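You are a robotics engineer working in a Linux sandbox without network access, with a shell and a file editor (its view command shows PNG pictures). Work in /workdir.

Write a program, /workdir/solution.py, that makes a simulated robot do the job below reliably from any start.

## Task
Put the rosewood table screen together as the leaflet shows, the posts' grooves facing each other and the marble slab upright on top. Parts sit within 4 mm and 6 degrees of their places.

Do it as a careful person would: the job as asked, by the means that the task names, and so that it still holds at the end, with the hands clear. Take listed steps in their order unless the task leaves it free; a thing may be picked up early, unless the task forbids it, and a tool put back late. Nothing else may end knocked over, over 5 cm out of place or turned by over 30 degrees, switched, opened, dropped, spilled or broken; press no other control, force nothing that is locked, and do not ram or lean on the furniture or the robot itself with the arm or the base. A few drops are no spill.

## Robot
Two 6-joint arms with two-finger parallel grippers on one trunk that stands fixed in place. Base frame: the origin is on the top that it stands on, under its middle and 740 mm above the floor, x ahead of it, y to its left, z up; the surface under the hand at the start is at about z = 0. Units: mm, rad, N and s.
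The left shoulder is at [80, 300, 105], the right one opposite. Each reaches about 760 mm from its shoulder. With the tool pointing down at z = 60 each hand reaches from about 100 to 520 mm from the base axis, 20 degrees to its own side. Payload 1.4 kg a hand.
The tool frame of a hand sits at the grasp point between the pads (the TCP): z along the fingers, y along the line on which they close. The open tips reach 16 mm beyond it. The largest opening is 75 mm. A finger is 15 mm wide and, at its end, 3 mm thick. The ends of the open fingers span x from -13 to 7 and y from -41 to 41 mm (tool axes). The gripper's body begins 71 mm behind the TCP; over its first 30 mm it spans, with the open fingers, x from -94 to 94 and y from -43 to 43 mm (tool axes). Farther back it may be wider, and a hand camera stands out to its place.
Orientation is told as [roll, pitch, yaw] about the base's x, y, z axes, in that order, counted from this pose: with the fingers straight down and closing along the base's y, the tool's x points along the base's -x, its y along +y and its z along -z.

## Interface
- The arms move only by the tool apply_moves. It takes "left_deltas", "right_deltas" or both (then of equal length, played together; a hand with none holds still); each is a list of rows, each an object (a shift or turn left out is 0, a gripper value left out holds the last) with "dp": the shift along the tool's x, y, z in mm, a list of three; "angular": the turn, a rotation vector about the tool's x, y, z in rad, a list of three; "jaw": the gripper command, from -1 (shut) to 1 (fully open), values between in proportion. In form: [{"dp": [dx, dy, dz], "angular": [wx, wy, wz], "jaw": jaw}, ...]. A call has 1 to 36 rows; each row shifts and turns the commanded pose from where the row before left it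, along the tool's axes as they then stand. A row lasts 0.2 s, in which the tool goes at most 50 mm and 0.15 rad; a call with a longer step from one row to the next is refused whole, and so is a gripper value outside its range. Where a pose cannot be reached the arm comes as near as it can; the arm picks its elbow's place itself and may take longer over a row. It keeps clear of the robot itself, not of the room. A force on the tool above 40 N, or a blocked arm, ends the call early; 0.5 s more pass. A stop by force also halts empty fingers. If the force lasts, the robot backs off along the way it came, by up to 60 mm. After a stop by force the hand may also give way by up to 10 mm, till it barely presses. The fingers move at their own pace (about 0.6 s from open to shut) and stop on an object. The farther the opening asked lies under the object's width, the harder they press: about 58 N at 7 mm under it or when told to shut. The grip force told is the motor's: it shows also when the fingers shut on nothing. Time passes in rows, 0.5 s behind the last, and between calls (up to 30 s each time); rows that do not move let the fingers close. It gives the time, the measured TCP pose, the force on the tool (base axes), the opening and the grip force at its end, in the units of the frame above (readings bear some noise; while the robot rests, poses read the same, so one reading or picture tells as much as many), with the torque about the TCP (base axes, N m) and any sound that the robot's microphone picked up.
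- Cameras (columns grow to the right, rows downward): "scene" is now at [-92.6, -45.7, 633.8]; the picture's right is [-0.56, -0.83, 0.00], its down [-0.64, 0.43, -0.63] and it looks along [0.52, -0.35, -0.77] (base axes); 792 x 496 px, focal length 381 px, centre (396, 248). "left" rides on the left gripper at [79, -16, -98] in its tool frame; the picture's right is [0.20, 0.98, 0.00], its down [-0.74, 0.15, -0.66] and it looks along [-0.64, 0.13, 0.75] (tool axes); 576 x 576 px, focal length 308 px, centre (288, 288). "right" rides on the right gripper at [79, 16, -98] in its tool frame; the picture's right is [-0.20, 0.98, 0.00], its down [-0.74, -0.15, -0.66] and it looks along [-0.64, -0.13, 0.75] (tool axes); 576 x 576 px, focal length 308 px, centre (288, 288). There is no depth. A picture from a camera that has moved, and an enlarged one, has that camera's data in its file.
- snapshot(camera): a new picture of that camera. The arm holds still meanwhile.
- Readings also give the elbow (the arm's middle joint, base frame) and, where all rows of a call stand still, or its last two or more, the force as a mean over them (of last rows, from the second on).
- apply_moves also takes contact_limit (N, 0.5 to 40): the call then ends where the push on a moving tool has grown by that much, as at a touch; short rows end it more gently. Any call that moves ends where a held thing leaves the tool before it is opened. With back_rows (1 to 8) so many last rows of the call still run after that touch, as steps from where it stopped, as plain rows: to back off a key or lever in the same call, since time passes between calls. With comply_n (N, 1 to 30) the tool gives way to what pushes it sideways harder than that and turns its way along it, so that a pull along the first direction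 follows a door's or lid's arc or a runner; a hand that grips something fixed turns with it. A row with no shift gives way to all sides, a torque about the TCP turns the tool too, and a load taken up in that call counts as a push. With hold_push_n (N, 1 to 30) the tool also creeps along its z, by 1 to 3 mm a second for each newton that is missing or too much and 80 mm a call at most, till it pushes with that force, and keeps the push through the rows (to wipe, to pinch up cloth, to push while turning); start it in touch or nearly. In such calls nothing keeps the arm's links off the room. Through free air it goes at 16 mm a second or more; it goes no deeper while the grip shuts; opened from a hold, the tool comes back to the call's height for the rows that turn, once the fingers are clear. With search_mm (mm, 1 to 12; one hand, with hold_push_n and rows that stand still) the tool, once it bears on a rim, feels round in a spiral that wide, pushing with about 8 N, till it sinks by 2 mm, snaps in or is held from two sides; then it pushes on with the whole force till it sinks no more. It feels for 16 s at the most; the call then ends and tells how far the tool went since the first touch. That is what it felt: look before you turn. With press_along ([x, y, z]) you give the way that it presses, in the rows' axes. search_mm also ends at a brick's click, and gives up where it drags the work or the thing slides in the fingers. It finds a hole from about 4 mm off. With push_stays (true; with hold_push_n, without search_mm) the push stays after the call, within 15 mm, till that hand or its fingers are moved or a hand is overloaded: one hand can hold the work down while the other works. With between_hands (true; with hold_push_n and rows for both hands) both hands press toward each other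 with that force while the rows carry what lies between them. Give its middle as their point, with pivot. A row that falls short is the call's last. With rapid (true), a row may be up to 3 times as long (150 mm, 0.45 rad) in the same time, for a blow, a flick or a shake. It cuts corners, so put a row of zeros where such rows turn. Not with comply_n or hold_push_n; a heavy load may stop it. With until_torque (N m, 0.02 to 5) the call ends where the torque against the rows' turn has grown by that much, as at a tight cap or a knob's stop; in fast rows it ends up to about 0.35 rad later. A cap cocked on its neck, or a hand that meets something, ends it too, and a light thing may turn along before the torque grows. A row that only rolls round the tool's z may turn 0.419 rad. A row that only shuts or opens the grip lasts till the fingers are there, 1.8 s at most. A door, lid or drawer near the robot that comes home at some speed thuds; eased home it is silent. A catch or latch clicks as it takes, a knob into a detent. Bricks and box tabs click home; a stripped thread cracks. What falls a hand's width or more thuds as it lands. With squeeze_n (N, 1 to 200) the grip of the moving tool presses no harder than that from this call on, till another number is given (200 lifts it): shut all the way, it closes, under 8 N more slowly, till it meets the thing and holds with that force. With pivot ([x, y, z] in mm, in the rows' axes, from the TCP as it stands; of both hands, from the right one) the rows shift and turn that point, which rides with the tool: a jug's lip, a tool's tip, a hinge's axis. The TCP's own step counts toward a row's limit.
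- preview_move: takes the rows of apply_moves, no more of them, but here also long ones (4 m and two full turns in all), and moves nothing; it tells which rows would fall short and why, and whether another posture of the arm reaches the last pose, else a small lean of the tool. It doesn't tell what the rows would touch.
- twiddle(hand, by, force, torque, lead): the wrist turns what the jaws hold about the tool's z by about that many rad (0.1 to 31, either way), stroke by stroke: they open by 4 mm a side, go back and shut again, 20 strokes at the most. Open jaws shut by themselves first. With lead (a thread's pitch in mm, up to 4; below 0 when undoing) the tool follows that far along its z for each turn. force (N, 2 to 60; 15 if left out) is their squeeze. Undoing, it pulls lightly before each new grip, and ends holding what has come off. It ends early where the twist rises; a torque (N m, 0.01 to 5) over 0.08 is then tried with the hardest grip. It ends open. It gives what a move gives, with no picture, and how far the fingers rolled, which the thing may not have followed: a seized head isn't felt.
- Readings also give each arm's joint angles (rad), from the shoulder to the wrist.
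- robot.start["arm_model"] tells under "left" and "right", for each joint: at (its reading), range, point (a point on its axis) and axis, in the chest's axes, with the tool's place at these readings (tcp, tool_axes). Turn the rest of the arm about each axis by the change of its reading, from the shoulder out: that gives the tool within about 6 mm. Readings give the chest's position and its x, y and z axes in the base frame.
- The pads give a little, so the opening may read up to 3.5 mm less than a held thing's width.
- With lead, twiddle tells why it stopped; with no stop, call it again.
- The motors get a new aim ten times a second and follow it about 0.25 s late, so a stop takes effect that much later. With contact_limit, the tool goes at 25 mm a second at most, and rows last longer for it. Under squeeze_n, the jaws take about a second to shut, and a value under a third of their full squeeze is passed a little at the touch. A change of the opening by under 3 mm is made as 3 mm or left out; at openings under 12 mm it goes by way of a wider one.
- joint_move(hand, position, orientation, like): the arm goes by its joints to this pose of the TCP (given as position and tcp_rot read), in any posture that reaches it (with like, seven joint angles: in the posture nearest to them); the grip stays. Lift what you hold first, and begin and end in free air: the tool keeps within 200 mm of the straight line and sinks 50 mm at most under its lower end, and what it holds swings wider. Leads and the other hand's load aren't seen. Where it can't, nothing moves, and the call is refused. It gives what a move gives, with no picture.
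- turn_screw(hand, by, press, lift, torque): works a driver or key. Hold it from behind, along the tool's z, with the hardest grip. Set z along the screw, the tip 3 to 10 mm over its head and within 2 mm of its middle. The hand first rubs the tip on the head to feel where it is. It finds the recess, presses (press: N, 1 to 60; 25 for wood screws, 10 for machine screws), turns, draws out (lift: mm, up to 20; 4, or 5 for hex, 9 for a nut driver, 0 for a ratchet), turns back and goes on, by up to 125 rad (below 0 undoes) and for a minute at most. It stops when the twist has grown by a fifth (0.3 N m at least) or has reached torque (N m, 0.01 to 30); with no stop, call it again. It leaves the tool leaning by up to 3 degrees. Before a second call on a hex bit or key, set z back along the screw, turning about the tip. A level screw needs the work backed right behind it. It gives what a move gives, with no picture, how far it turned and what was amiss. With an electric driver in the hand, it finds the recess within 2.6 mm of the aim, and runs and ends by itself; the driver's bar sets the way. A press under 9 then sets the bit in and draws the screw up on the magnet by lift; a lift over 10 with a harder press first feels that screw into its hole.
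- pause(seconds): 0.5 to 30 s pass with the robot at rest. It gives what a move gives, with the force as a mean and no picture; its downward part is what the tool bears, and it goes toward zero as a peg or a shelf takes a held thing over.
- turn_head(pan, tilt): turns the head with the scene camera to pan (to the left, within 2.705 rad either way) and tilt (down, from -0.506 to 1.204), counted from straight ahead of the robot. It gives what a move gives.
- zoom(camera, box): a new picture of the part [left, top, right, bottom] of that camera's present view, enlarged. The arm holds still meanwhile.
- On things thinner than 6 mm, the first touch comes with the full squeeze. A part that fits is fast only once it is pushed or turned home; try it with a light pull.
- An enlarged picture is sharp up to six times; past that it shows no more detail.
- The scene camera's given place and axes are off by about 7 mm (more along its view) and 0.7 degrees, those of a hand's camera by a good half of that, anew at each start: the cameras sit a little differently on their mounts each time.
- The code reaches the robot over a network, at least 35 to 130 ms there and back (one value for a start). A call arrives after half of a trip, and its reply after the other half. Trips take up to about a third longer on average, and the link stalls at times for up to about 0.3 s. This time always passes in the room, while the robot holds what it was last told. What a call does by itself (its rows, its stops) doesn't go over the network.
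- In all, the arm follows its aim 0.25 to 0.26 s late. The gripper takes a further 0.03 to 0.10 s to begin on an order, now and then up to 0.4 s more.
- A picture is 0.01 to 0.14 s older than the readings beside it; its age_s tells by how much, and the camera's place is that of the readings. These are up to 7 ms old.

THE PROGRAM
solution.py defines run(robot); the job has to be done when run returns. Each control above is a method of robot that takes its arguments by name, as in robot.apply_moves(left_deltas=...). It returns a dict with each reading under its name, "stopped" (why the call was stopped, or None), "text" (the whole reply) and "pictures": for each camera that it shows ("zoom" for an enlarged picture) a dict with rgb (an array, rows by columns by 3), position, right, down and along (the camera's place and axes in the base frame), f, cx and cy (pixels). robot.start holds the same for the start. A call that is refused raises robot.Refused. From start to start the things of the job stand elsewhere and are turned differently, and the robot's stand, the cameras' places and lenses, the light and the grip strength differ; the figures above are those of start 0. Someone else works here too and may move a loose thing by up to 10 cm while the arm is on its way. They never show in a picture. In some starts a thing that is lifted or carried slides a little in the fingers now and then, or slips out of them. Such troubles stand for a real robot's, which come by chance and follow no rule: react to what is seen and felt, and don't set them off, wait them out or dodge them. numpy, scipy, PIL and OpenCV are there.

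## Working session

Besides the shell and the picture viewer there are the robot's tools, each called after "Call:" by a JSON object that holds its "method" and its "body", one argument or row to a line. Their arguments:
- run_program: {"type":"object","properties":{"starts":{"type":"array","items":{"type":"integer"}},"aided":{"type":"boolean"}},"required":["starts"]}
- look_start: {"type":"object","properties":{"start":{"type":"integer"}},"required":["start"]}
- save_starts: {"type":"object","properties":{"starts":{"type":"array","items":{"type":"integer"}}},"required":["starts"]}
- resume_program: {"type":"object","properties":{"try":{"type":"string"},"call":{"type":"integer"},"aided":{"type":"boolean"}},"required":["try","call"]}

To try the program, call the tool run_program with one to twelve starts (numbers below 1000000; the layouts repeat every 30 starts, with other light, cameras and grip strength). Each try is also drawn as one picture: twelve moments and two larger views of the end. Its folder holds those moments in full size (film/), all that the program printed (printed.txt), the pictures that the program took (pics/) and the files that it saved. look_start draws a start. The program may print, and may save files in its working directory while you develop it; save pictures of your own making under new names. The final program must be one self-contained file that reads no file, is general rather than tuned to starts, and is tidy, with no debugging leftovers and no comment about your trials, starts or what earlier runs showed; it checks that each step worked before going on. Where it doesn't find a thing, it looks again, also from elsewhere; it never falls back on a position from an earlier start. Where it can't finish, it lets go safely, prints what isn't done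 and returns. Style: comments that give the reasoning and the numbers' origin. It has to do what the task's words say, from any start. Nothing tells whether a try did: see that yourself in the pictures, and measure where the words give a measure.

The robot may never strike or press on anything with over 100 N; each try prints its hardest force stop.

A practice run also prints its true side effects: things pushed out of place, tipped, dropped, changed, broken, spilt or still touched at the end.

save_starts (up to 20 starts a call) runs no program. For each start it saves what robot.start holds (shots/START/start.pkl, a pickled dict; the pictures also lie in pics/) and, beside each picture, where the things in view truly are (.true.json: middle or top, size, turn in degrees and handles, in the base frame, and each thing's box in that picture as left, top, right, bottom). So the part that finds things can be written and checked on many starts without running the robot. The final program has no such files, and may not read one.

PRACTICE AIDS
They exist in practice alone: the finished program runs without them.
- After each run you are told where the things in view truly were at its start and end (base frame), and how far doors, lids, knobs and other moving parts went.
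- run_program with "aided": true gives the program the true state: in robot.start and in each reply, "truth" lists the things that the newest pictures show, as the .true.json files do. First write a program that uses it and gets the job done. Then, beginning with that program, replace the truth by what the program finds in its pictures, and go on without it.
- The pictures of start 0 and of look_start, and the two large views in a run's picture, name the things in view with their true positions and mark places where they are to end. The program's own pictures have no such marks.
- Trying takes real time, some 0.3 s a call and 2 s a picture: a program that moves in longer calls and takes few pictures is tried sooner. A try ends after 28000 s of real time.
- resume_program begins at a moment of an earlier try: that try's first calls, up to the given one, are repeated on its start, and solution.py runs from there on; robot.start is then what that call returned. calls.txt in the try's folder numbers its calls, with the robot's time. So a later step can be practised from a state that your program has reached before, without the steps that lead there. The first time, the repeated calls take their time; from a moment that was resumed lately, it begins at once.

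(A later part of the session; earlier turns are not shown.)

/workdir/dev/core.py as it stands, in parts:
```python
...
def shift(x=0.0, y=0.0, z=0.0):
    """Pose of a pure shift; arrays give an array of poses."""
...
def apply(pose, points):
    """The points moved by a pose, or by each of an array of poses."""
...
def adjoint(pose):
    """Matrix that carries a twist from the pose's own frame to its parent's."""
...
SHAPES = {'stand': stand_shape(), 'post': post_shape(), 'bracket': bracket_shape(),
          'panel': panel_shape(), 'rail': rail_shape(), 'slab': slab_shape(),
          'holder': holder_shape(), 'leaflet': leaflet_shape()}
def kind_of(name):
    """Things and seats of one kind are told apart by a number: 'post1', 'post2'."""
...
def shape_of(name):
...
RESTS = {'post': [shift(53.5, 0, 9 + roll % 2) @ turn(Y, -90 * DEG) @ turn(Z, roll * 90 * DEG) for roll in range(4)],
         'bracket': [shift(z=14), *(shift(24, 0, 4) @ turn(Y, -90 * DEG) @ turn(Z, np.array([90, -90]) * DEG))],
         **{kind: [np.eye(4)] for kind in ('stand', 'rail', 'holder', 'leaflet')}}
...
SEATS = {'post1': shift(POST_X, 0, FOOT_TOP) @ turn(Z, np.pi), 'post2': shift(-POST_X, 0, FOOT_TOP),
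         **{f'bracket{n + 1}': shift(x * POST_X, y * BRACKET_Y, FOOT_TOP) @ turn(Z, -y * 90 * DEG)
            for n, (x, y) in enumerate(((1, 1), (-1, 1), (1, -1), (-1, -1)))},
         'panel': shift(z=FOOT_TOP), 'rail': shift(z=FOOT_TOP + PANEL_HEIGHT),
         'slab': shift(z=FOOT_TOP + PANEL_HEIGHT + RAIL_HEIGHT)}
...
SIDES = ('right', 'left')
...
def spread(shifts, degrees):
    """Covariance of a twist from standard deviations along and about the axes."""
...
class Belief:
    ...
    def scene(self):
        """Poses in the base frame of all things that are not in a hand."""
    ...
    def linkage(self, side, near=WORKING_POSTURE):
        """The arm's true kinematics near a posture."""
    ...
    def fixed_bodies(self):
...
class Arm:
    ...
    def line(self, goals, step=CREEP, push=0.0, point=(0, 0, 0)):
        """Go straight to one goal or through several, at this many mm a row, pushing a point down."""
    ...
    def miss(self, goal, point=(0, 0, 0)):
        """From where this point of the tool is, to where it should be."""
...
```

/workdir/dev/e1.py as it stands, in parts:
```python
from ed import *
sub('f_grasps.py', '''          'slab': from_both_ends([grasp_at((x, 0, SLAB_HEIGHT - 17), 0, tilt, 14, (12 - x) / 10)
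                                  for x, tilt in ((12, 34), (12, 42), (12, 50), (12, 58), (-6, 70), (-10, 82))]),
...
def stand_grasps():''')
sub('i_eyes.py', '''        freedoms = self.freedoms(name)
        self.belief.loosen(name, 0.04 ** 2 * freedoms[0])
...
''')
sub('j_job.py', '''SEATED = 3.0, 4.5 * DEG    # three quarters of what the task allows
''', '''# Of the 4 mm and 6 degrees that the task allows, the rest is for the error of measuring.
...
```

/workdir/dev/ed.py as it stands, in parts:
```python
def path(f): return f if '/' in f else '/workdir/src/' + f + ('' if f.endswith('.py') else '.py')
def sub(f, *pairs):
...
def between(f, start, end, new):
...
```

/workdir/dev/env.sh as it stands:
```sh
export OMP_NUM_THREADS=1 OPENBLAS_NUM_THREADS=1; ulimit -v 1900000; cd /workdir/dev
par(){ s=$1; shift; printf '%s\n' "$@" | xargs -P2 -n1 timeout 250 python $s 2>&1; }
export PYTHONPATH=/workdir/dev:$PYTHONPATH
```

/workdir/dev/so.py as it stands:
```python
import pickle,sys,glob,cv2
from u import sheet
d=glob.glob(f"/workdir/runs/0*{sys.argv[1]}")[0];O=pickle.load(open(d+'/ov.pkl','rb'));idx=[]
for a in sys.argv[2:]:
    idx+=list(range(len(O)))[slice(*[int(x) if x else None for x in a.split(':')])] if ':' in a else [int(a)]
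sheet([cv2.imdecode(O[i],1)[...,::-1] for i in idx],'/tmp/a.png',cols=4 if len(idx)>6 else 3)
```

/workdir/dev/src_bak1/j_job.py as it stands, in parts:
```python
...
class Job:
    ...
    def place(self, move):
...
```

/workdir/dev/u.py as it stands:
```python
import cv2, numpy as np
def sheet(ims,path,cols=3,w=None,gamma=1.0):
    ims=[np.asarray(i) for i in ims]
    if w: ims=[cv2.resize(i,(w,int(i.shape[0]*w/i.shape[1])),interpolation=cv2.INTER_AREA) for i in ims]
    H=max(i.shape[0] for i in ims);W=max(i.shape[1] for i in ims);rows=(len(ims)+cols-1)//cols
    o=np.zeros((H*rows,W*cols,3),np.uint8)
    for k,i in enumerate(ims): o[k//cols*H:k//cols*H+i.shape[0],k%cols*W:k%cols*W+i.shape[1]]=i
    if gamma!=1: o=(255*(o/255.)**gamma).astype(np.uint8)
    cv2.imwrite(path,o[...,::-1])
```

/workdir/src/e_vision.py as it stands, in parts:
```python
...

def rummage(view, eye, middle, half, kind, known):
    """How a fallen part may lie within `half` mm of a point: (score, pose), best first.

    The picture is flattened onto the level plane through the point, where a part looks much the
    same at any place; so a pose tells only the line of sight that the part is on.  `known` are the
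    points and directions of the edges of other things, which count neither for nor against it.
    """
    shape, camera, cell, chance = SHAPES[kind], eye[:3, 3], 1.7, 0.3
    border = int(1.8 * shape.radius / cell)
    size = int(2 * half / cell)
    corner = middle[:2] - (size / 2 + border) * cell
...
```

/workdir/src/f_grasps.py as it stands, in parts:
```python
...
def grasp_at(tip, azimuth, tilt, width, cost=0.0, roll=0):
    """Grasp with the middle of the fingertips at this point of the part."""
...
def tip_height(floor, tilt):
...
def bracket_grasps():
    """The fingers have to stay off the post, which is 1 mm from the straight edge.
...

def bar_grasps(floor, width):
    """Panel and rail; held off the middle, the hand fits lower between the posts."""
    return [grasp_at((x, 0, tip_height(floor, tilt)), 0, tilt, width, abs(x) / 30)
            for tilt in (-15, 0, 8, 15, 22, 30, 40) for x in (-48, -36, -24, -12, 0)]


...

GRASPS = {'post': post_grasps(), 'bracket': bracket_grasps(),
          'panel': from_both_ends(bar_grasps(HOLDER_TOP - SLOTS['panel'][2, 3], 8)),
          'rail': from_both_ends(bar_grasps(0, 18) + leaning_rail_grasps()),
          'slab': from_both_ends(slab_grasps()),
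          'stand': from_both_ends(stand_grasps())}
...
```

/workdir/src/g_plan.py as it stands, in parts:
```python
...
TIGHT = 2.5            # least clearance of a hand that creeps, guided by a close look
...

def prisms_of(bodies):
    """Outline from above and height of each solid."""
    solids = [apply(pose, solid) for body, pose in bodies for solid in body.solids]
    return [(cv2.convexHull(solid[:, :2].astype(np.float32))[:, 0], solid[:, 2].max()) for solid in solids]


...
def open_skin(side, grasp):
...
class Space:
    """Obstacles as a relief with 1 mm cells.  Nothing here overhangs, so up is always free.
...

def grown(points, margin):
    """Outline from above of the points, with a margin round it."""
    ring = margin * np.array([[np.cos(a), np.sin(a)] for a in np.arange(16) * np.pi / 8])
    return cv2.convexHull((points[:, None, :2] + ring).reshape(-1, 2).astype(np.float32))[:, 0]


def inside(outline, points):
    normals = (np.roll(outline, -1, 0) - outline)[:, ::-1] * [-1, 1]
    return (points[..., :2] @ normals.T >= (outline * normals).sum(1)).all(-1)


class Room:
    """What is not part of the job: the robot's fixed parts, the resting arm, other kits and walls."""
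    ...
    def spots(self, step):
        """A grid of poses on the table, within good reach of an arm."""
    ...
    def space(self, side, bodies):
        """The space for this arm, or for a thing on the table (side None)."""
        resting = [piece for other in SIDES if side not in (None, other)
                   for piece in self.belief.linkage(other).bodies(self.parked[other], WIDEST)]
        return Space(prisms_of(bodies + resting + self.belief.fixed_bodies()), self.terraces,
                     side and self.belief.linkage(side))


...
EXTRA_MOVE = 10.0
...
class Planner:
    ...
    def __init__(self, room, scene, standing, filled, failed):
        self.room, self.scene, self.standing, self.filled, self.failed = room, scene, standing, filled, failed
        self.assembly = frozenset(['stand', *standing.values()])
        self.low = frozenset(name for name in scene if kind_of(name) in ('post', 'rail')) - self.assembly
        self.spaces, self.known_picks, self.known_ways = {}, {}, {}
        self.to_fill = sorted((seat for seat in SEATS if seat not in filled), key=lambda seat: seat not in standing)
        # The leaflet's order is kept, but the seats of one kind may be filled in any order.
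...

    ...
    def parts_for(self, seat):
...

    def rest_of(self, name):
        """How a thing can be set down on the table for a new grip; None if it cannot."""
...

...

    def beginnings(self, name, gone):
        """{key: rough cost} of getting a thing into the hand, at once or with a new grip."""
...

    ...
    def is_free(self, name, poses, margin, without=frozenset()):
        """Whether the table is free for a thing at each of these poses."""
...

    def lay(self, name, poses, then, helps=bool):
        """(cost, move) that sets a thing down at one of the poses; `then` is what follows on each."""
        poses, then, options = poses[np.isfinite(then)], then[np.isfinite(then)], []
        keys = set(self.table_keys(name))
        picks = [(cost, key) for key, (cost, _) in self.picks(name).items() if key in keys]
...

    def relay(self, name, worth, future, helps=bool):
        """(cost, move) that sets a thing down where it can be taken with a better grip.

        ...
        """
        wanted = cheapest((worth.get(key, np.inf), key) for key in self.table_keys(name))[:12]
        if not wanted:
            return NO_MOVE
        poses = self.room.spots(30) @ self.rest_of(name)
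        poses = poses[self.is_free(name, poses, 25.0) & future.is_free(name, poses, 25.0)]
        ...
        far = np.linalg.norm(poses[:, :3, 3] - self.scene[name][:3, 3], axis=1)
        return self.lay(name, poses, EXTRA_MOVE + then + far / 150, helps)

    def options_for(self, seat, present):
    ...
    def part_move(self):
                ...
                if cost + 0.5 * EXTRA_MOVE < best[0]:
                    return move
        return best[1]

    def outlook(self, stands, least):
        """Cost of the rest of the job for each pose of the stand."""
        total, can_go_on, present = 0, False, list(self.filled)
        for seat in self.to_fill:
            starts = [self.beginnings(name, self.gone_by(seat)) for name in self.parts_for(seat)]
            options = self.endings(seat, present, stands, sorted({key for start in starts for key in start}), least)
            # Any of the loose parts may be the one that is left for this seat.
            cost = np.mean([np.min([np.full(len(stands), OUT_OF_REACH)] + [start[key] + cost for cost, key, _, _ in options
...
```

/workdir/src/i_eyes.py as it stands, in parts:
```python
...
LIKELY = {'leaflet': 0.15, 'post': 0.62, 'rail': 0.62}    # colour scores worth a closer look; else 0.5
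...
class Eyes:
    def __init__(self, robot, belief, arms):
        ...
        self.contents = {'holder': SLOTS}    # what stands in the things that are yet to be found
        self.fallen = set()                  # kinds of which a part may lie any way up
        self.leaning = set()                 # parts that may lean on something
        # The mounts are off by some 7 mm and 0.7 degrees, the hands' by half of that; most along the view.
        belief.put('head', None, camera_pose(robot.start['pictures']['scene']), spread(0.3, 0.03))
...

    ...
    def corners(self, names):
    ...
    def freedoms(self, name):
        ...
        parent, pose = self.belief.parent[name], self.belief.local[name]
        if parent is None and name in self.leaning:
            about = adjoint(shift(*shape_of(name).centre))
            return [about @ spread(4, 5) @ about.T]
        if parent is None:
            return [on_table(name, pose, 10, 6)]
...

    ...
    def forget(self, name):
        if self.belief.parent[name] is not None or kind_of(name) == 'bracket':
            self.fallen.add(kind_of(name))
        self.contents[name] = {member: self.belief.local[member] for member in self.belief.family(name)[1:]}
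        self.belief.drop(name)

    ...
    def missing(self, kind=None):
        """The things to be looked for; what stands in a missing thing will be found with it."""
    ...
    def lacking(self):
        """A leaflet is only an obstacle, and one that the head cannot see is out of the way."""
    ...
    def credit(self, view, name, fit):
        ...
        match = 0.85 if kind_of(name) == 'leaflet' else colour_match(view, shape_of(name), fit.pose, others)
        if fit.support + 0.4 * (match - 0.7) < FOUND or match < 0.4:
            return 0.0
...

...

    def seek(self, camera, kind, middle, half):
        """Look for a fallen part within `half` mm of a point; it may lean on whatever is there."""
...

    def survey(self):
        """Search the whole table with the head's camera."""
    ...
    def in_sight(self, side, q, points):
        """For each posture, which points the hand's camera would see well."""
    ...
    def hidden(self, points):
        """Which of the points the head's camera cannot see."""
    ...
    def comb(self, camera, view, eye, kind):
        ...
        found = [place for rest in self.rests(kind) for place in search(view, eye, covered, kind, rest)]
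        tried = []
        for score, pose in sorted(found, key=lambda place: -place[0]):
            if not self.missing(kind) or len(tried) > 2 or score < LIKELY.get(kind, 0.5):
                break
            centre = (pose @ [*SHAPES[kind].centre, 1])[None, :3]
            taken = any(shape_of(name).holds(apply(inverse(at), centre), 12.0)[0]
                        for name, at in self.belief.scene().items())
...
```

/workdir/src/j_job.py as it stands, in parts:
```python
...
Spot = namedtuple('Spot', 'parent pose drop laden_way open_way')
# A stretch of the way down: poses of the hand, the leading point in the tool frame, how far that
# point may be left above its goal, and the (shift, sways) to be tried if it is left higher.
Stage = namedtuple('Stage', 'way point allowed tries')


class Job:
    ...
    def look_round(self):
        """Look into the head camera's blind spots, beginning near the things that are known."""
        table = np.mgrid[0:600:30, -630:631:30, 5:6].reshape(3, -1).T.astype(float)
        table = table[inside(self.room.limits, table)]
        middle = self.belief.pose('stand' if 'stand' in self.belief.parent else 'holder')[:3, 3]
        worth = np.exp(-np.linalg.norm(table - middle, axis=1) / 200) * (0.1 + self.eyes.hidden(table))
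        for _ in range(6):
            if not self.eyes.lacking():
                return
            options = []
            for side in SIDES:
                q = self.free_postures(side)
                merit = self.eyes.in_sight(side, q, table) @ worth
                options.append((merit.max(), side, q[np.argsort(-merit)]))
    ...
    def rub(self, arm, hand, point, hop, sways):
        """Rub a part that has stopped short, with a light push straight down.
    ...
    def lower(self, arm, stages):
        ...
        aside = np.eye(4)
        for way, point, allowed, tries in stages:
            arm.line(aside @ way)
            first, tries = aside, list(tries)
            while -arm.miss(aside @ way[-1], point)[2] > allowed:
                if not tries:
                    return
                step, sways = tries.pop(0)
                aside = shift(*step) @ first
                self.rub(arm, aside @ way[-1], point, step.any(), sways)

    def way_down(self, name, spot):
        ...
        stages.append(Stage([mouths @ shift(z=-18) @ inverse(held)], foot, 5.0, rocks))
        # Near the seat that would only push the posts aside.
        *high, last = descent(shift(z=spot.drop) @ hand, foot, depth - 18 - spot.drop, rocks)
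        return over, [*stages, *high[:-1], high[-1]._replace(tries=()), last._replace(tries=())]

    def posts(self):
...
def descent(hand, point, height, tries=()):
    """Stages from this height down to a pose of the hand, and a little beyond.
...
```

View /tmp/a.png

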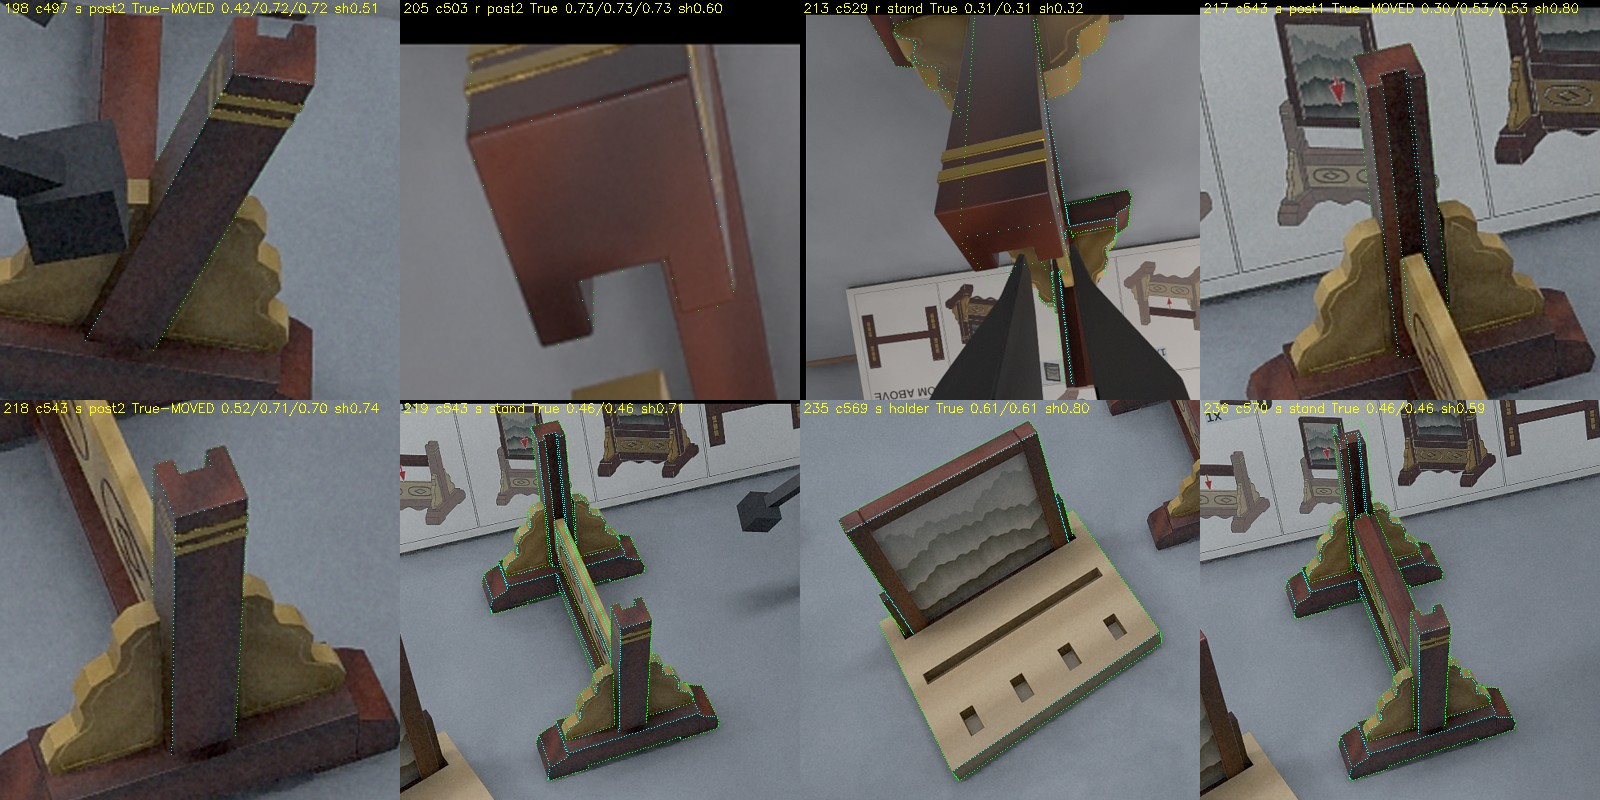

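```bash
cd /workdir/dev; . ./env.sh; ./lg 39_start97 112 160 "settled|line|jaw" | cut -c1-105 | sed -E 's/ f [0-9]+ / /'; echo; ./lg 39_start97 474 503 "settled" | cut -c1-105 | sed -E 's/ f [0-9]+ / /';  ./lg 39_start97 504 552 "settled|line" | cut -c1-105 | sed -E 's/ f [0-9]+ / /' | grep -E "bracket|plan"
```

```text
[114] fit 45 c114 r stand True 0.51/0.54 sh0.65 [2.8 -1.4 0.4 -0.2 -0.1 0.7]
[114] fit 46 c114 r post1 True 0.55/0.58/0.58 sh0.87 [-0.1 0. -0.4 -0.1 -0.2 0. ]
[114] ## c114 312s plan(1s) post2:r -> ([156.0, -411.0], -121) tilt 18 drop 0
[119] fit 47 c119 r post2 True 0.60/0.60 sh1.00 [-0.2 0.8 1.1 0.1 0.1 -0.1]
[121] fit 48 c121 r post2 True 0.58/0.58 sh0.90 [0. -0.2 -0. -0.1 -0. 0. ]
[125] ## STOP apply_moves stopped in row 9 (right hand): the held thing left the tool; the commanded pose
[125] ## c125 Trouble: the right arm was stopped in row 9 (right hand): the held thing left the tool; the
[128] ## take stock
[129] fit 49 c129 s holder True 0.55/0.56 sh0.82 [0.6 -0.6 0. 0. -0. 0.3]
[130] fit 50 c130 s stand True 0.67/0.67 sh0.94 [1.4 -2.2 0.4 -0.2 0. 0.7]
[131] fit 51 c131 s rail True 0.92/0.93 sh0.89 [0.2 -0.6 -0.2 -0. 0. -0.2]
[138] fit 52 c138 s post2 id 0.27/0.26/0.20/0.27/0.19/0.27 sh0.07 [0. -14. 2.5 0.6 0. -0. ]
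[139] credit post2 support 0.13 match 0.40 size 111 -> 0
[139] fit 53 c139 s post2 id 0.13/0.12/0.27/0.33/0.26/0.25/0.24/0.13 sh0.15 [4.6 -0.2 -21.5 -0. 8.
[140] credit post2 support 0.06 match 0.13 size 181 -> 0
[140] credit post2 support 0.07 match 0.16 size 181 -> 0
[140] credit post2 support 0.07 match 0.13 size 173 -> 0
[140] credit post2 support 0.10 match 0.18 size 130 -> 0
[140] credit post2 support 0.10 match 0.18 size 124 -> 0
[140] credit post2 support 0.10 match 0.19 size 124 -> 0
[140] credit post2 support 0.08 match 0.14 size 112 -> 0
[140] credit post2 support 0.12 match 0.15 size 159 -> 0
[140] fit 54 c140 s post2 id 0.06/0.07/0.07/0.10/0.10/0.10/0.08/0.12 sh0.55 [31.7 -0.1 3.3 0. -19.
[143] credit post2 support 0.11 match 0.26 size 260 -> 0
[143] credit post2 support 0.12 match 0.29 size 247 -> 0
[143] credit post2 support 0.14 match 0.31 size 229 -> 0
[143] credit post2 support 0.11 match -0.16 size 150 -> 0
[143] credit post2 support 0.23 match 0.23 size 164 -> 0
[143] credit post2 support 0.11 match 0.28 size 154 -> 0
[143] credit post2 support 0.35 match -0.17 size 161 -> 0
[143] credit post2 support 0.11 match 0.23 size 180 -> 0
[143] fit 55 c143 s post2 id 0.11/0.12/0.14/0.11/0.23/0.11/0.35/0.11 sh1.00 [0.7 -0.1 -18.4 0. -21
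[146] credit post2 support 0.11 match 0.39 size 144 -> 0
[146] credit post2 support 0.30 match 0.44 size 164 -> 0
[146] credit post2 support 0.45 match 0.40 size 90 -> 0
[146] credit post2 support 0.24 match -0.01 size 242 -> 0
[146] credit post2 support 0.18 match 0.41 size 94 -> 0
[146] credit post2 support 0.57 match 0.45 size 96 -> 119
[146] credit post2 support 0.10 match 0.39 size 197 -> 0
[146] credit post2 support 0.55 match 0.40 size 77 -> 0
[146] fit 56 c146 s post2 id 0.11/0.30/0.45/0.24/0.18/0.57/0.10/0.55 sh0.74 [0. 17.2 17.2 16. -0. 
[146] ## c146 387s plan(34s) None
[146] ## c146 Trouble: no way is found to go on.
[146] ## take stock
[147] fit 57 c147 s holder True 0.60/0.60 sh0.76 [0.2 -0.4 0.1 -0. 0. 0.1]
[148] fit 58 c148 s stand True 0.66/0.66 sh0.96 [0.3 0.1 0.4 -0.1 -0. 0. ]
[153] credit rail support 0.86 match 0.86 size 83 -> 221
[153] credit post2 support 0.41 match 0.70 size 140 -> 0
[153] credit post2 support 0.38 match 0.71 size 149 -> 0
[153] credit post2 support 0.48 match 0.69 size 92 -> 158
[153] credit post2 support 0.30 match 0.72 size 145 -> 0
[153] credit post2 support 0.47 match 0.70 size 91 -> 157
[153] credit post2 support 0.27 match 0.72 size 112 -> 0
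[153] credit post2 support 0.31 match 0.69 size 136 -> 0
[153] credit post2 support 0.38 match 0.71 size 112 -> 0
[153] fit 59 c153 s rail id 0.86/0.41/0.38/0.48/0.30/0.47/0.27/0.31/0.38 sh0.49 [2.8 -0.7 0. 0. -0
[156] fit 60 c156 s post2 id 0.13/0.29/0.16/0.12/0.13 sh0.11 [11.9 -0. -2.6 0. 2.1 0. ]
[159] credit post2 support 0.14 match 0.25 size 260 -> 0
[159] credit post2 support 0.12 match 0.28 size 247 -> 0
[159] credit post2 support 0.14 match 0.29 size 229 -> 0
[159] credit post2 support 0.25 match -0.16 size 152 -> 0
[159] credit post2 support 0.22 match 0.22 size 164 -> 0
[159] credit post2 support 0.10 match 0.26 size 154 -> 0
[159] credit post2 support 0.34 match -0.17 size 161 -> 0
[159] credit post2 support 0.09 match 0.23 size 180 -> 0
[159] fit 61 c159 s post2 id 0.14/0.12/0.14/0.25/0.22/0.10/0.34/0.09 sh1.00 [-6.4 -0.1 -19.7 0. -2
[160] credit post2 support 0.15 match 0.28 size 247 -> 0
[160] credit post2 support 0.11 match 0.27 size 260 -> 0
[160] credit post2 support 0.36 match 0.37 size 150 -> 0
[160] credit post2 support 0.17 match 0.24 size 231 -> 0
[160] credit post2 support 0.24 match 0.19 size 154 -> 0
[160] credit post2 support 0.22 match 0.20 size 164 -> 0
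[160] credit post2 support 0.16 match 0.21 size 227 -> 0
[160] credit post2 support 0.16 match 0.31 size 160 -> 0
[160] fit 62 c160 s post2 id 0.15/0.11/0.36/0.17/0.24/0.22/0.16/0.16 sh1.00 [-3.1 -0.1 -3.2 -0. 11

[474] fit 185 c474 l holder True 0.43/0.45 sh0.73 [-1.2 -0.4 -0.3 -0.1 0.2 0.1]
[474] fit 186 c474 l bracket4 True 0.70/0.70/0.71 sh0.66 [-0.2 -0. -0. -0. -0.3 -0.1]
[475] line to [163. 60.5 98.5] miss [-0.8 0.3 -0.1] F [1.4 0.3 0.6] w 20.0
[476] fit 187 c476 l holder True 0.47/0.48 sh0.68 [-0.1 -0. -0.2 0. 0.1 -0.2]
[476] fit 188 c476 l bracket4 True 0.69/0.69/0.69 sh0.78 [-0. 0.1 -0. 0. 0. -0.1]
[477] line to [157.8 59. 90.2] miss [0. -0.1 0.3] F [-0.1 1.4 2.1] w 20.0
[478] line to [151.5 57.1 80.2] miss [0.4 -0.8 0.7] F [0.7 2. 0.4] w 20.0
[479] jaw 0.0 -> 7.0
[480] line to [150.8 56.9 104.6] miss [0.4 -0.8 0.5] F [-0.3 0. -1.5] w 7.0
[481] line to [150.8 56.9 136.6] miss [0.3 -0.8 0.6] F [0.5 0.1 -2.1] w 7.0
[482] fit 189 c482 l bracket4 True 0.83/0.85/0.84 sh0.78 [-0.2 0.9 0.2 0.4 0.1 0.6]
[488] fit 190 c488 l bracket4 True 0.81/0.82/0.81 sh0.78 [0.1 -0.2 0.3 -0.1 0. 0.3]
[489] line to [94. -71.3 100.8] miss [0.6 0.4 1.7] F [-0.4 0. 0.1] w 7.0
[490] fit 191 c490 l bracket4 True 0.82/0.82/0.83 sh0.78 [0.1 -0.1 0.2 -0.1 0. 0.2]
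[491] line to [92. -71.8 79.7] miss [-0.2 0.6 0.9] F [-0.1 0.6 1.1] w 7.0
[493] fit 192 c493 l bracket4 True 0.79/0.79/0.79 sh0.78 [0.1 -0.1 0.2 -0.1 0. 0.2]
[494] line to [92.1 -71.8 79.7] miss [0.2 0.1 0.9] F [0.2 1.3 1.1] w 7.0
[495] line to [92.1 -71.8 69.2] miss [0.1 0.5 -2.4] F [1.4 -0.5 4.3] w 7.0
[496] line to [92. -72.3 71.6] miss [0. -0.1 -0.1] F [-0.8 1.5 0.4] w 7.0
[497] jaw 20 -> 20.0
[498] line to [92. -72.3 91.6] miss [0.1 -1. -0.7] F [1.2 -2.6 -0.7] w 20.0
[499] line to [92. -72.3 119.6] miss [0. -1.7 -0.2] F [-0.9 3.5 -2. ] w 20.0
[500] fit 193 c500 l bracket4 False 0.02/0.14 sh0.74 [-7.5 4.5 0.2 0.1 0. 0.5]
[501] fit 194 c501 s bracket4 False 0.09/0.11 sh0.97 [8.5 5.7 -0. 0. 0. 0.5]
[501] ## c501 Trouble: the bracket4 is not where it was.
[514] credit bracket4 support 0.19 match 0.17 size 125 -> 0
[514] fit 197 c514 s bracket4 id 0.19 sh1.00 [-6.4 -10.7 -0. -0. -0. -1.1]
[515] credit bracket4 support 0.21 match 0.39 size 62 -> 0
[515] fit 198 c515 s bracket4 id 0.21 sh1.00 [-0.7 -7.4 -0. -0. 0. -6.9]
[516] credit bracket4 support 0.23 match 0.64 size 112 -> 0
[516] fit 199 c516 s bracket4 id 0.23 sh1.00 [4.3 1.1 0. -0. -0. 6.7]
[517] credit bracket4 support 0.27 match 0.37 size 100 -> 0
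[517] fit 200 c517 s bracket4 id 0.27 sh1.00 [7.3 21.1 0. 0. -0. -2.5]
[518] credit bracket4 support 0.22 match 0.58 size 115 -> 0
[518] fit 201 c518 s bracket4 id 0.22 sh1.00 [-0.2 4.9 0. -0. -0. 8.8]
[519] credit bracket4 support 0.16 match 0.34 size 63 -> 0
[519] fit 202 c519 s bracket4 id 0.16 sh1.00 [1.7 -8. -0. -0. 0. -2.2]
[520] credit bracket4 support 0.13 match 1.00 size 92 -> 0
[520] fit 203 c520 s bracket4 id 0.13 sh0.79 [6.3 6.2 -1.2 7.3 -1.4 2.3]
[521] credit bracket4 support 0.17 match 1.00 size 100 -> 0
[521] fit 204 c521 s bracket4 id 0.17 sh0.89 [9. 6.6 5.7 -0.3 -6.5 1.2]
[522] credit bracket4 support 0.17 match 1.00 size 73 -> 0
[522] fit 205 c522 s bracket4 id 0.17 sh0.96 [4.6 3.3 4.1 -1.6 -3.3 -3. ]
[523] credit bracket4 support 0.25 match 1.00 size 70 -> 0
[523] fit 206 c523 s bracket4 id 0.25 sh1.00 [4.5 2.2 5.5 -0.7 -3.9 -2.5]
[524] credit bracket4 support 0.36 match 0.00 size 96 -> 0
[524] fit 207 c524 s bracket4 id 0.36 sh0.75 [-3.1 0.7 -0.8 -0.7 0.3 -0.2]
[533] credit bracket4 support 0.20 match 0.33 size 118 -> 0
[533] fit 213 c533 r bracket4 id 0.20 sh1.00 [7.9 1.9 -0. 0. -0. 1.7]
[534] credit bracket4 support 0.25 match 0.08 size 74 -> 0
[534] fit 214 c534 r bracket4 id 0.25 sh0.76 [-9.1 -9.6 0. 0. 0. -14.2]
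[535] credit bracket4 support 0.29 match -0.02 size 52 -> 0
[535] fit 215 c535 r bracket4 id 0.29 sh0.73 [9.2 19. -0. -0. -0. -2.8]
[544] credit bracket4 support 0.23 match 0.88 size 68 -> 0
[544] fit 220 c544 r bracket4 id 0.23 sh0.66 [1.5 0.1 1.1 -0. -3.5 0. ]
[545] credit bracket4 support 0.26 match 0.54 size 74 -> 0
[545] fit 221 c545 r bracket4 id 0.26 sh0.67 [-8.6 0.1 -5.3 -0. 23. -0. ]
[546] credit bracket4 support 0.23 match 0.88 size 68 -> 0
[546] fit 222 c546 r bracket4 id 0.23 sh0.66 [0.9 -0. -13.6 0. -11. -0. ]
[552] credit bracket4 support 0.61 match 0.96 size 138 -> 239
[552] fit 225 c552 r bracket4 id 0.61 sh1.00 [-2.5 0.1 0.6 -0.1 1.2 -0. ]
[552] ## c552 972s plan(5s) None
```

```bash
cd /workdir/dev; . ./env.sh; grep "plan(" ../runs/039_start97/log.txt | tail -2 | cut -c1-100; python so.py 39_start97 192 193 194 199 201 225 56 59
```

```text
[466] ## c466 869s plan(1s) bracket4:l -> ([100.0, -70.0], -165) tilt 10 drop 0
[552] ## c552 972s plan(5s) None
```

View /tmp/a.png

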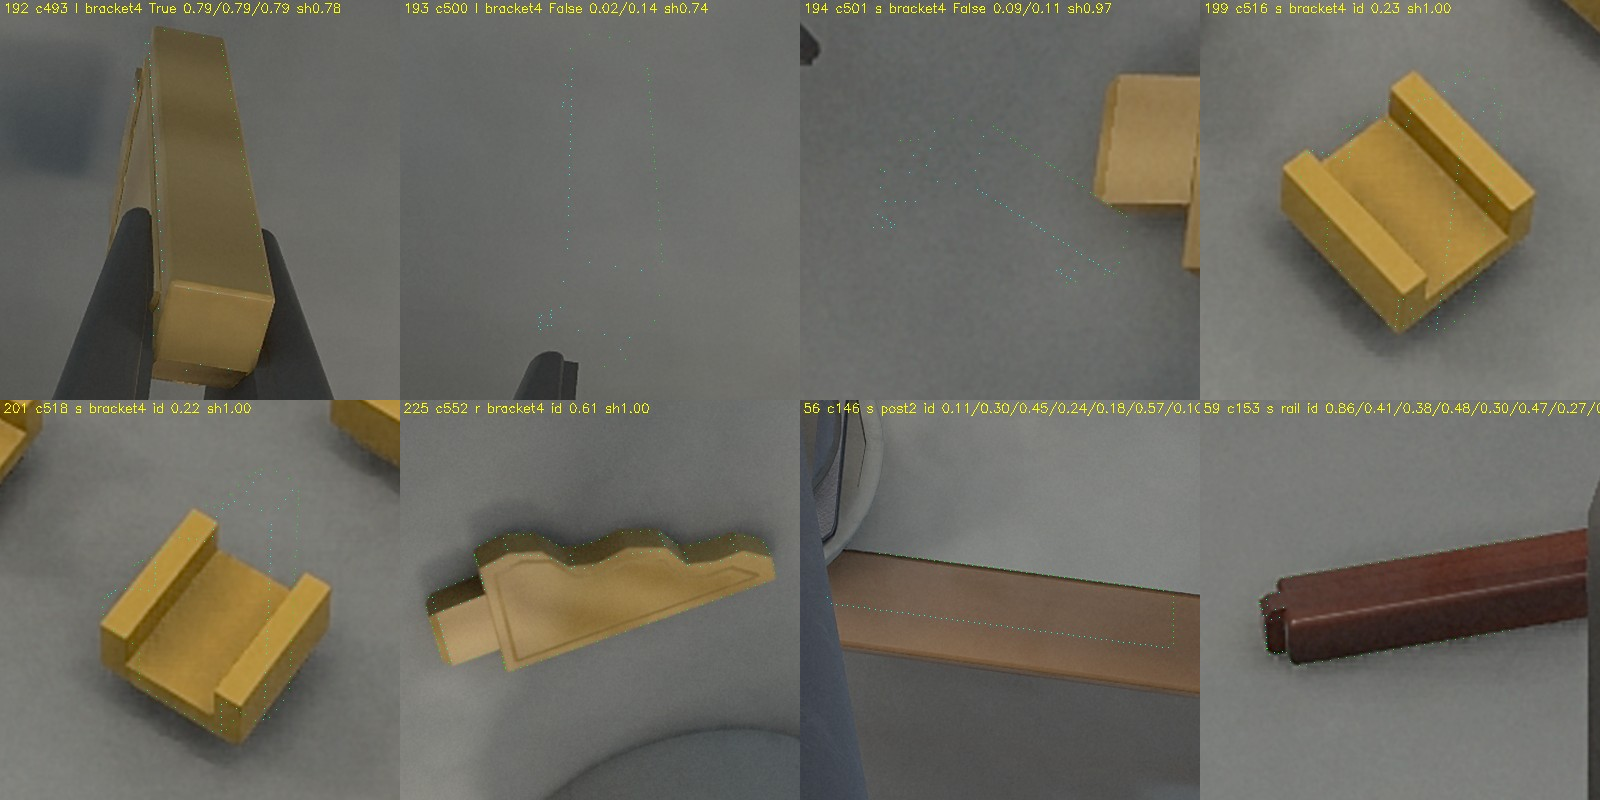

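```bash
cd /workdir/dev; . ./env.sh; cp -r ../src src_bak10; cat > /tmp/e3.py <<'EOF'
import sys; sys.path.insert(0,'/workdir/dev')
from ed import *
# --- remove rummage / seek
between('e_vision.py', "\n\ndef rummage(", None, "\n")
between('i_eyes.py', "    def seek(self", "    def survey(self", "")
sub('i_eyes.py',
"""        self.fallen = set()                  # kinds of which a part may lie any way up
        self.leaning = set()                 # parts that may lean on something
""","""        self.fallen = set()                  # kinds of which a part may lie any way up
        self.last_seen = {}                  # where the thing of each kind was that has gone last
""",
"""        if parent is None and name in self.leaning:
            about = adjoint(shift(*shape_of(name).centre))
            return [about @ spread(4, 5) @ about.T]
""","",
"""            self.fallen.add(kind_of(name))
""","""            self.fallen.add(kind_of(name))
        self.last_seen[kind_of(name)] = self.corners([name]).mean(0) * [1, 1, 0]
""",
"or match < 0.4:", "or match < 0.6:",
"""        tried = []
        for score, pose in sorted(found, key=lambda place: -place[0]):
            if not self.missing(kind) or len(tried) > 2 or score < LIKELY.get(kind, 0.5):
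                break
            centre = (pose @ [*SHAPES[kind].centre, 1])[None, :3]
""","""        found = [(score, pose, apply(pose, SHAPES[kind].centre[None])) for score, pose in found
                 if score > LIKELY.get(kind, 0.5)]
        tried = []
        # A thing that has fallen or been moved is seldom over 100 mm from where it was.
        for _, pose, centre in sorted(found, key=lambda place: max(
                np.linalg.norm(place[2] - self.last_seen.get(kind, place[2])) - 100, 0) / 300 - place[0]):
            if not self.missing(kind) or len(tried) > 2:
                break
""")
sub('j_job.py',
"""        middle = self.belief.pose('stand' if 'stand' in self.belief.parent else 'holder')[:3, 3]
        worth = np.exp(-np.linalg.norm(table - middle, axis=1) / 200) * (0.1 + self.eyes.hidden(table))
        for _ in range(6):
            if not self.eyes.lacking():
                return
            options = []
""","""        known = self.belief.pose('stand' if 'stand' in self.belief.parent else 'holder')[:3, 3]
        worth = 0.1 + self.eyes.hidden(table)
        for _ in range(6):
            if not self.eyes.lacking():
                return
            last = self.eyes.last_seen.get(kind_of(self.eyes.lacking()[0]))
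            middle, reach = (known, 200) if last is None else (last, 70)
            near, options = np.exp(-np.linalg.norm(table - middle, axis=1) / reach), []
""",
"merit = self.eyes.in_sight(side, q, table) @ worth", "merit = self.eyes.in_sight(side, q, table) @ (near * worth)",
"beginning near the things that are known.", "beginning where a thing was last, or near the others.",
# --- bars
"""# A stretch of the way down: poses of the hand, the leading point in the tool frame, how far that
# point may be left above its goal, and the (shift, sways) to be tried if it is left higher.
Stage = namedtuple('Stage', 'way point allowed tries')
""","""# A stretch of the way down: poses of the hand, the leading point in the tool frame, how far that
# point may be left above its goal, and the (shift, sways) to be tried if it is left higher.
# A shift that has helped is kept, until a stage begins `afresh`.
Stage = namedtuple('Stage', 'way point allowed tries afresh', defaults=[False])
""",
"""        for way, point, allowed, tries in stages:
            arm.line(aside @ way)
            first, tries = aside, list(tries)
            while -arm.miss(aside @ way[-1], point)[2] > allowed:
                if not tries:
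                    return
                step, sways = tries.pop(0)
                aside = shift(*step) @ first
                self.rub(arm, aside @ way[-1], point, step.any(), sways)
""","""        for way, point, allowed, tries, afresh in stages:
            first = aside = np.eye(4) if afresh else aside
            arm.line(aside @ way)
            tries, least = list(tries), -arm.miss(aside @ way[-1], point)[2]
            while (short := -arm.miss(aside @ way[-1], point)[2]) > allowed:
                if short < least - 2:    # it has begun to sink
                    least = short
                    arm.line(aside @ way[-1])
                elif tries:
                    step, sways = tries.pop(0)
                    aside = shift(*step) @ first
                    self.rub(arm, aside @ way[-1], point, step.any(), sways)
                else:
                    return
""",
"""        # Near the seat that would only push the posts aside.
        *high, last = descent(shift(z=spot.drop) @ hand, foot, depth - 18 - spot.drop, rocks)
        return over, [*stages, *high[:-1], high[-1]._replace(tries=()), last._replace(tries=())]
""","""        # The posts give way so easily that a shifted end can get down beside its groove.  So the
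        # bar comes back to the true line, and if it wedges near the seat it is tried to either side.
        # The slab would only be left askew by that.
        asides = [(y * across, rocks[0][1] / 2) for y in (2.5, -2.5, 5, -5) if name != 'slab']
        down = descent(shift(z=spot.drop) @ hand, foot, depth - 18 - spot.drop, rocks)
        down[0] = down[0]._replace(afresh=True)
        return over, [*stages, *down[:-2], *(stage._replace(tries=asides) for stage in down[-2:])]
""")
# --- planner
sub('g_plan.py',
"""def prisms_of(bodies):
    \"\"\"Outline from above and height of each solid.\"\"\"
    solids = [apply(pose, solid) for body, pose in bodies for solid in body.solids]
    return [(cv2.convexHull(solid[:, :2].astype(np.float32))[:, 0], solid[:, 2].max()) for solid in solids]
""","""def grown(points, margin):
    \"\"\"Outline from above of the points, with a margin round it.\"\"\"
    angles = np.arange(16 if margin else 1) * np.pi / 8
    points = points[:, None, :2] + margin * np.c_[np.cos(angles), np.sin(angles)]
    return cv2.convexHull(points.reshape(-1, 2).astype(np.float32))[:, 0]


def prisms_of(bodies, margin=0.0):
    \"\"\"Outline from above and height of each solid.\"\"\"
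    solids = [apply(pose, solid) for body, pose in bodies for solid in body.solids]
    return [(grown(solid, margin), solid[:, 2].max() + margin) for solid in solids]
""",
"""def grown(points, margin):
    \"\"\"Outline from above of the points, with a margin round it.\"\"\"
    ring = margin * np.array([[np.cos(a), np.sin(a)] for a in np.arange(16) * np.pi / 8])
    return cv2.convexHull((points[:, None, :2] + ring).reshape(-1, 2).astype(np.float32))[:, 0]


""","",
"""        return Space(prisms_of(bodies + resting + self.belief.fixed_bodies()), self.terraces,
                     side and self.belief.linkage(side))
""","""        # The robot holds an arm back when it comes within some 28 mm of the other.
        prisms = prisms_of(bodies + self.belief.fixed_bodies()) + prisms_of(resting, 28.0)
        return Space(prisms, self.terraces, side and self.belief.linkage(side))
""",
"""        self.room, self.scene, self.standing, self.filled, self.failed = room, scene, standing, filled, failed
""","""        self.room, self.standing, self.filled, self.failed = room, standing, filled, failed
        self.scene = {**scene, **{standing[seat]: scene['stand'] @ SEATS[seat] for seat in filled}}
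""")
between('g_plan.py', "    def rest_of(self, name):", "    def beginnings(", '''    def rest_of(self, name, as_it_lies=False):
        """How a thing can be set down on the table for a new grip; None if it cannot."""
        kind = kind_of(name)
        if kind not in RESTS or name in self.standing.values():
            return None
        # A post stays on the side it lies on: the fingers cannot get under it to roll it.
        rests = RESTS[kind][:None if as_it_lies or kind == 'post' else 1]
        return max(rests, key=lambda rest: rest[2, :3] @ self.scene[name][2, :3])

    def table_keys(self, name, as_it_lies=False):
        """The ways to hold a thing that keep the hand off the table when it rests there."""
        rest = self.rest_of(name, as_it_lies)
        return [(side, number) for side in SIDES for number, grasp in enumerate(GRASPS[kind_of(name)])
                if rest is not None and apply(rest @ grasp.pose, open_skin(side, grasp))[:, 2].min() > TIGHT]

''')
sub('g_plan.py',
"def lay(self, name, poses, then, helps=bool):", "def lay(self, name, poses, then, helps=bool, as_it_lies=False):",
"keys = set(self.table_keys(name))", "keys = set(self.table_keys(name, as_it_lies))",
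"def relay(self, name, worth, future, helps=bool):", "def relay(self, name, worth, future, helps=bool, as_it_lies=False):",
"for key in self.table_keys(name))[:12]", "for key in self.table_keys(name, as_it_lies))[:12]",
"poses = self.room.spots(30) @ self.rest_of(name)", "poses = self.room.spots(30) @ self.rest_of(name, as_it_lies)",
"""        return self.lay(name, poses, EXTRA_MOVE + then + far / 150, helps)
""","""        if kind_of(name) == 'bracket':    # should it topple, it has to be picked up from there
            then += sum(1.5 * ~self.is_free(name, poses, margin) for margin in (55.0, 85.0))
        return self.lay(name, poses, EXTRA_MOVE + then + far / 150, helps, as_it_lies)
""",
"""                    return move
        return best[1]
""","""                    return move
        return best[1] or self.relay_toppled()

    def relay_toppled(self):
        \"\"\"A move that lays a toppled bracket where it can be stood up again, or None.\"\"\"
        for name in self.parts_for(self.next_seats[0]):
            if kind_of(name) == 'bracket' and self.scene[name][2, Z] < 0.5:
                return self.relay(name, dict.fromkeys(self.table_keys(name), 0.0), self, as_it_lies=True)[1]
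        return None
""")
sub('f_grasps.py',
"""def bar_grasps(""", '''def toppled_bracket_grasps():
    """By the edges, at the waist or the neck, where these are parallel; tilts over 60 only shift it."""
    places = ((6.2, 23, 23.6), (12.2, 47, 11.8))    # x and z of the fingertips, and the width there
    stances = ((51, 0), (55, 0), (59, 0), (44, 180), (48, 180), (52, 180), (68, 0), (90, 0), (90, 180), (110, 0))
    return [grasp_at((x, side * -tip_height(-4, 90 - tilt), z + np.clip((tilt - 60) / 4, 0, 7)),
                     side * 90, tilt, width, 3.0, roll)._replace(square=False)
            for x, z, width in places for side in (1, -1) for tilt, roll in stances]


def bar_grasps(''',
"'bracket': bracket_grasps(),", "'bracket': bracket_grasps() + toppled_bracket_grasps(),")
EOF
python /tmp/e3.py; python build.py; (seq 0 29 | xargs -P2 -n1 timeout 280 python t5.py > /tmp/t5.txt 2>&1); sort -n /tmp/t5.txt | awk '{printf "%s:%s/%s%s ", $1,$2,$4, ($NF ~ /STUCK/ ? " "$NF : "")} END{print ""}'
```

```text
Still running in the background as job /tmp/bash_jobs.1000/b176c7f1450b (pid 12000).
```

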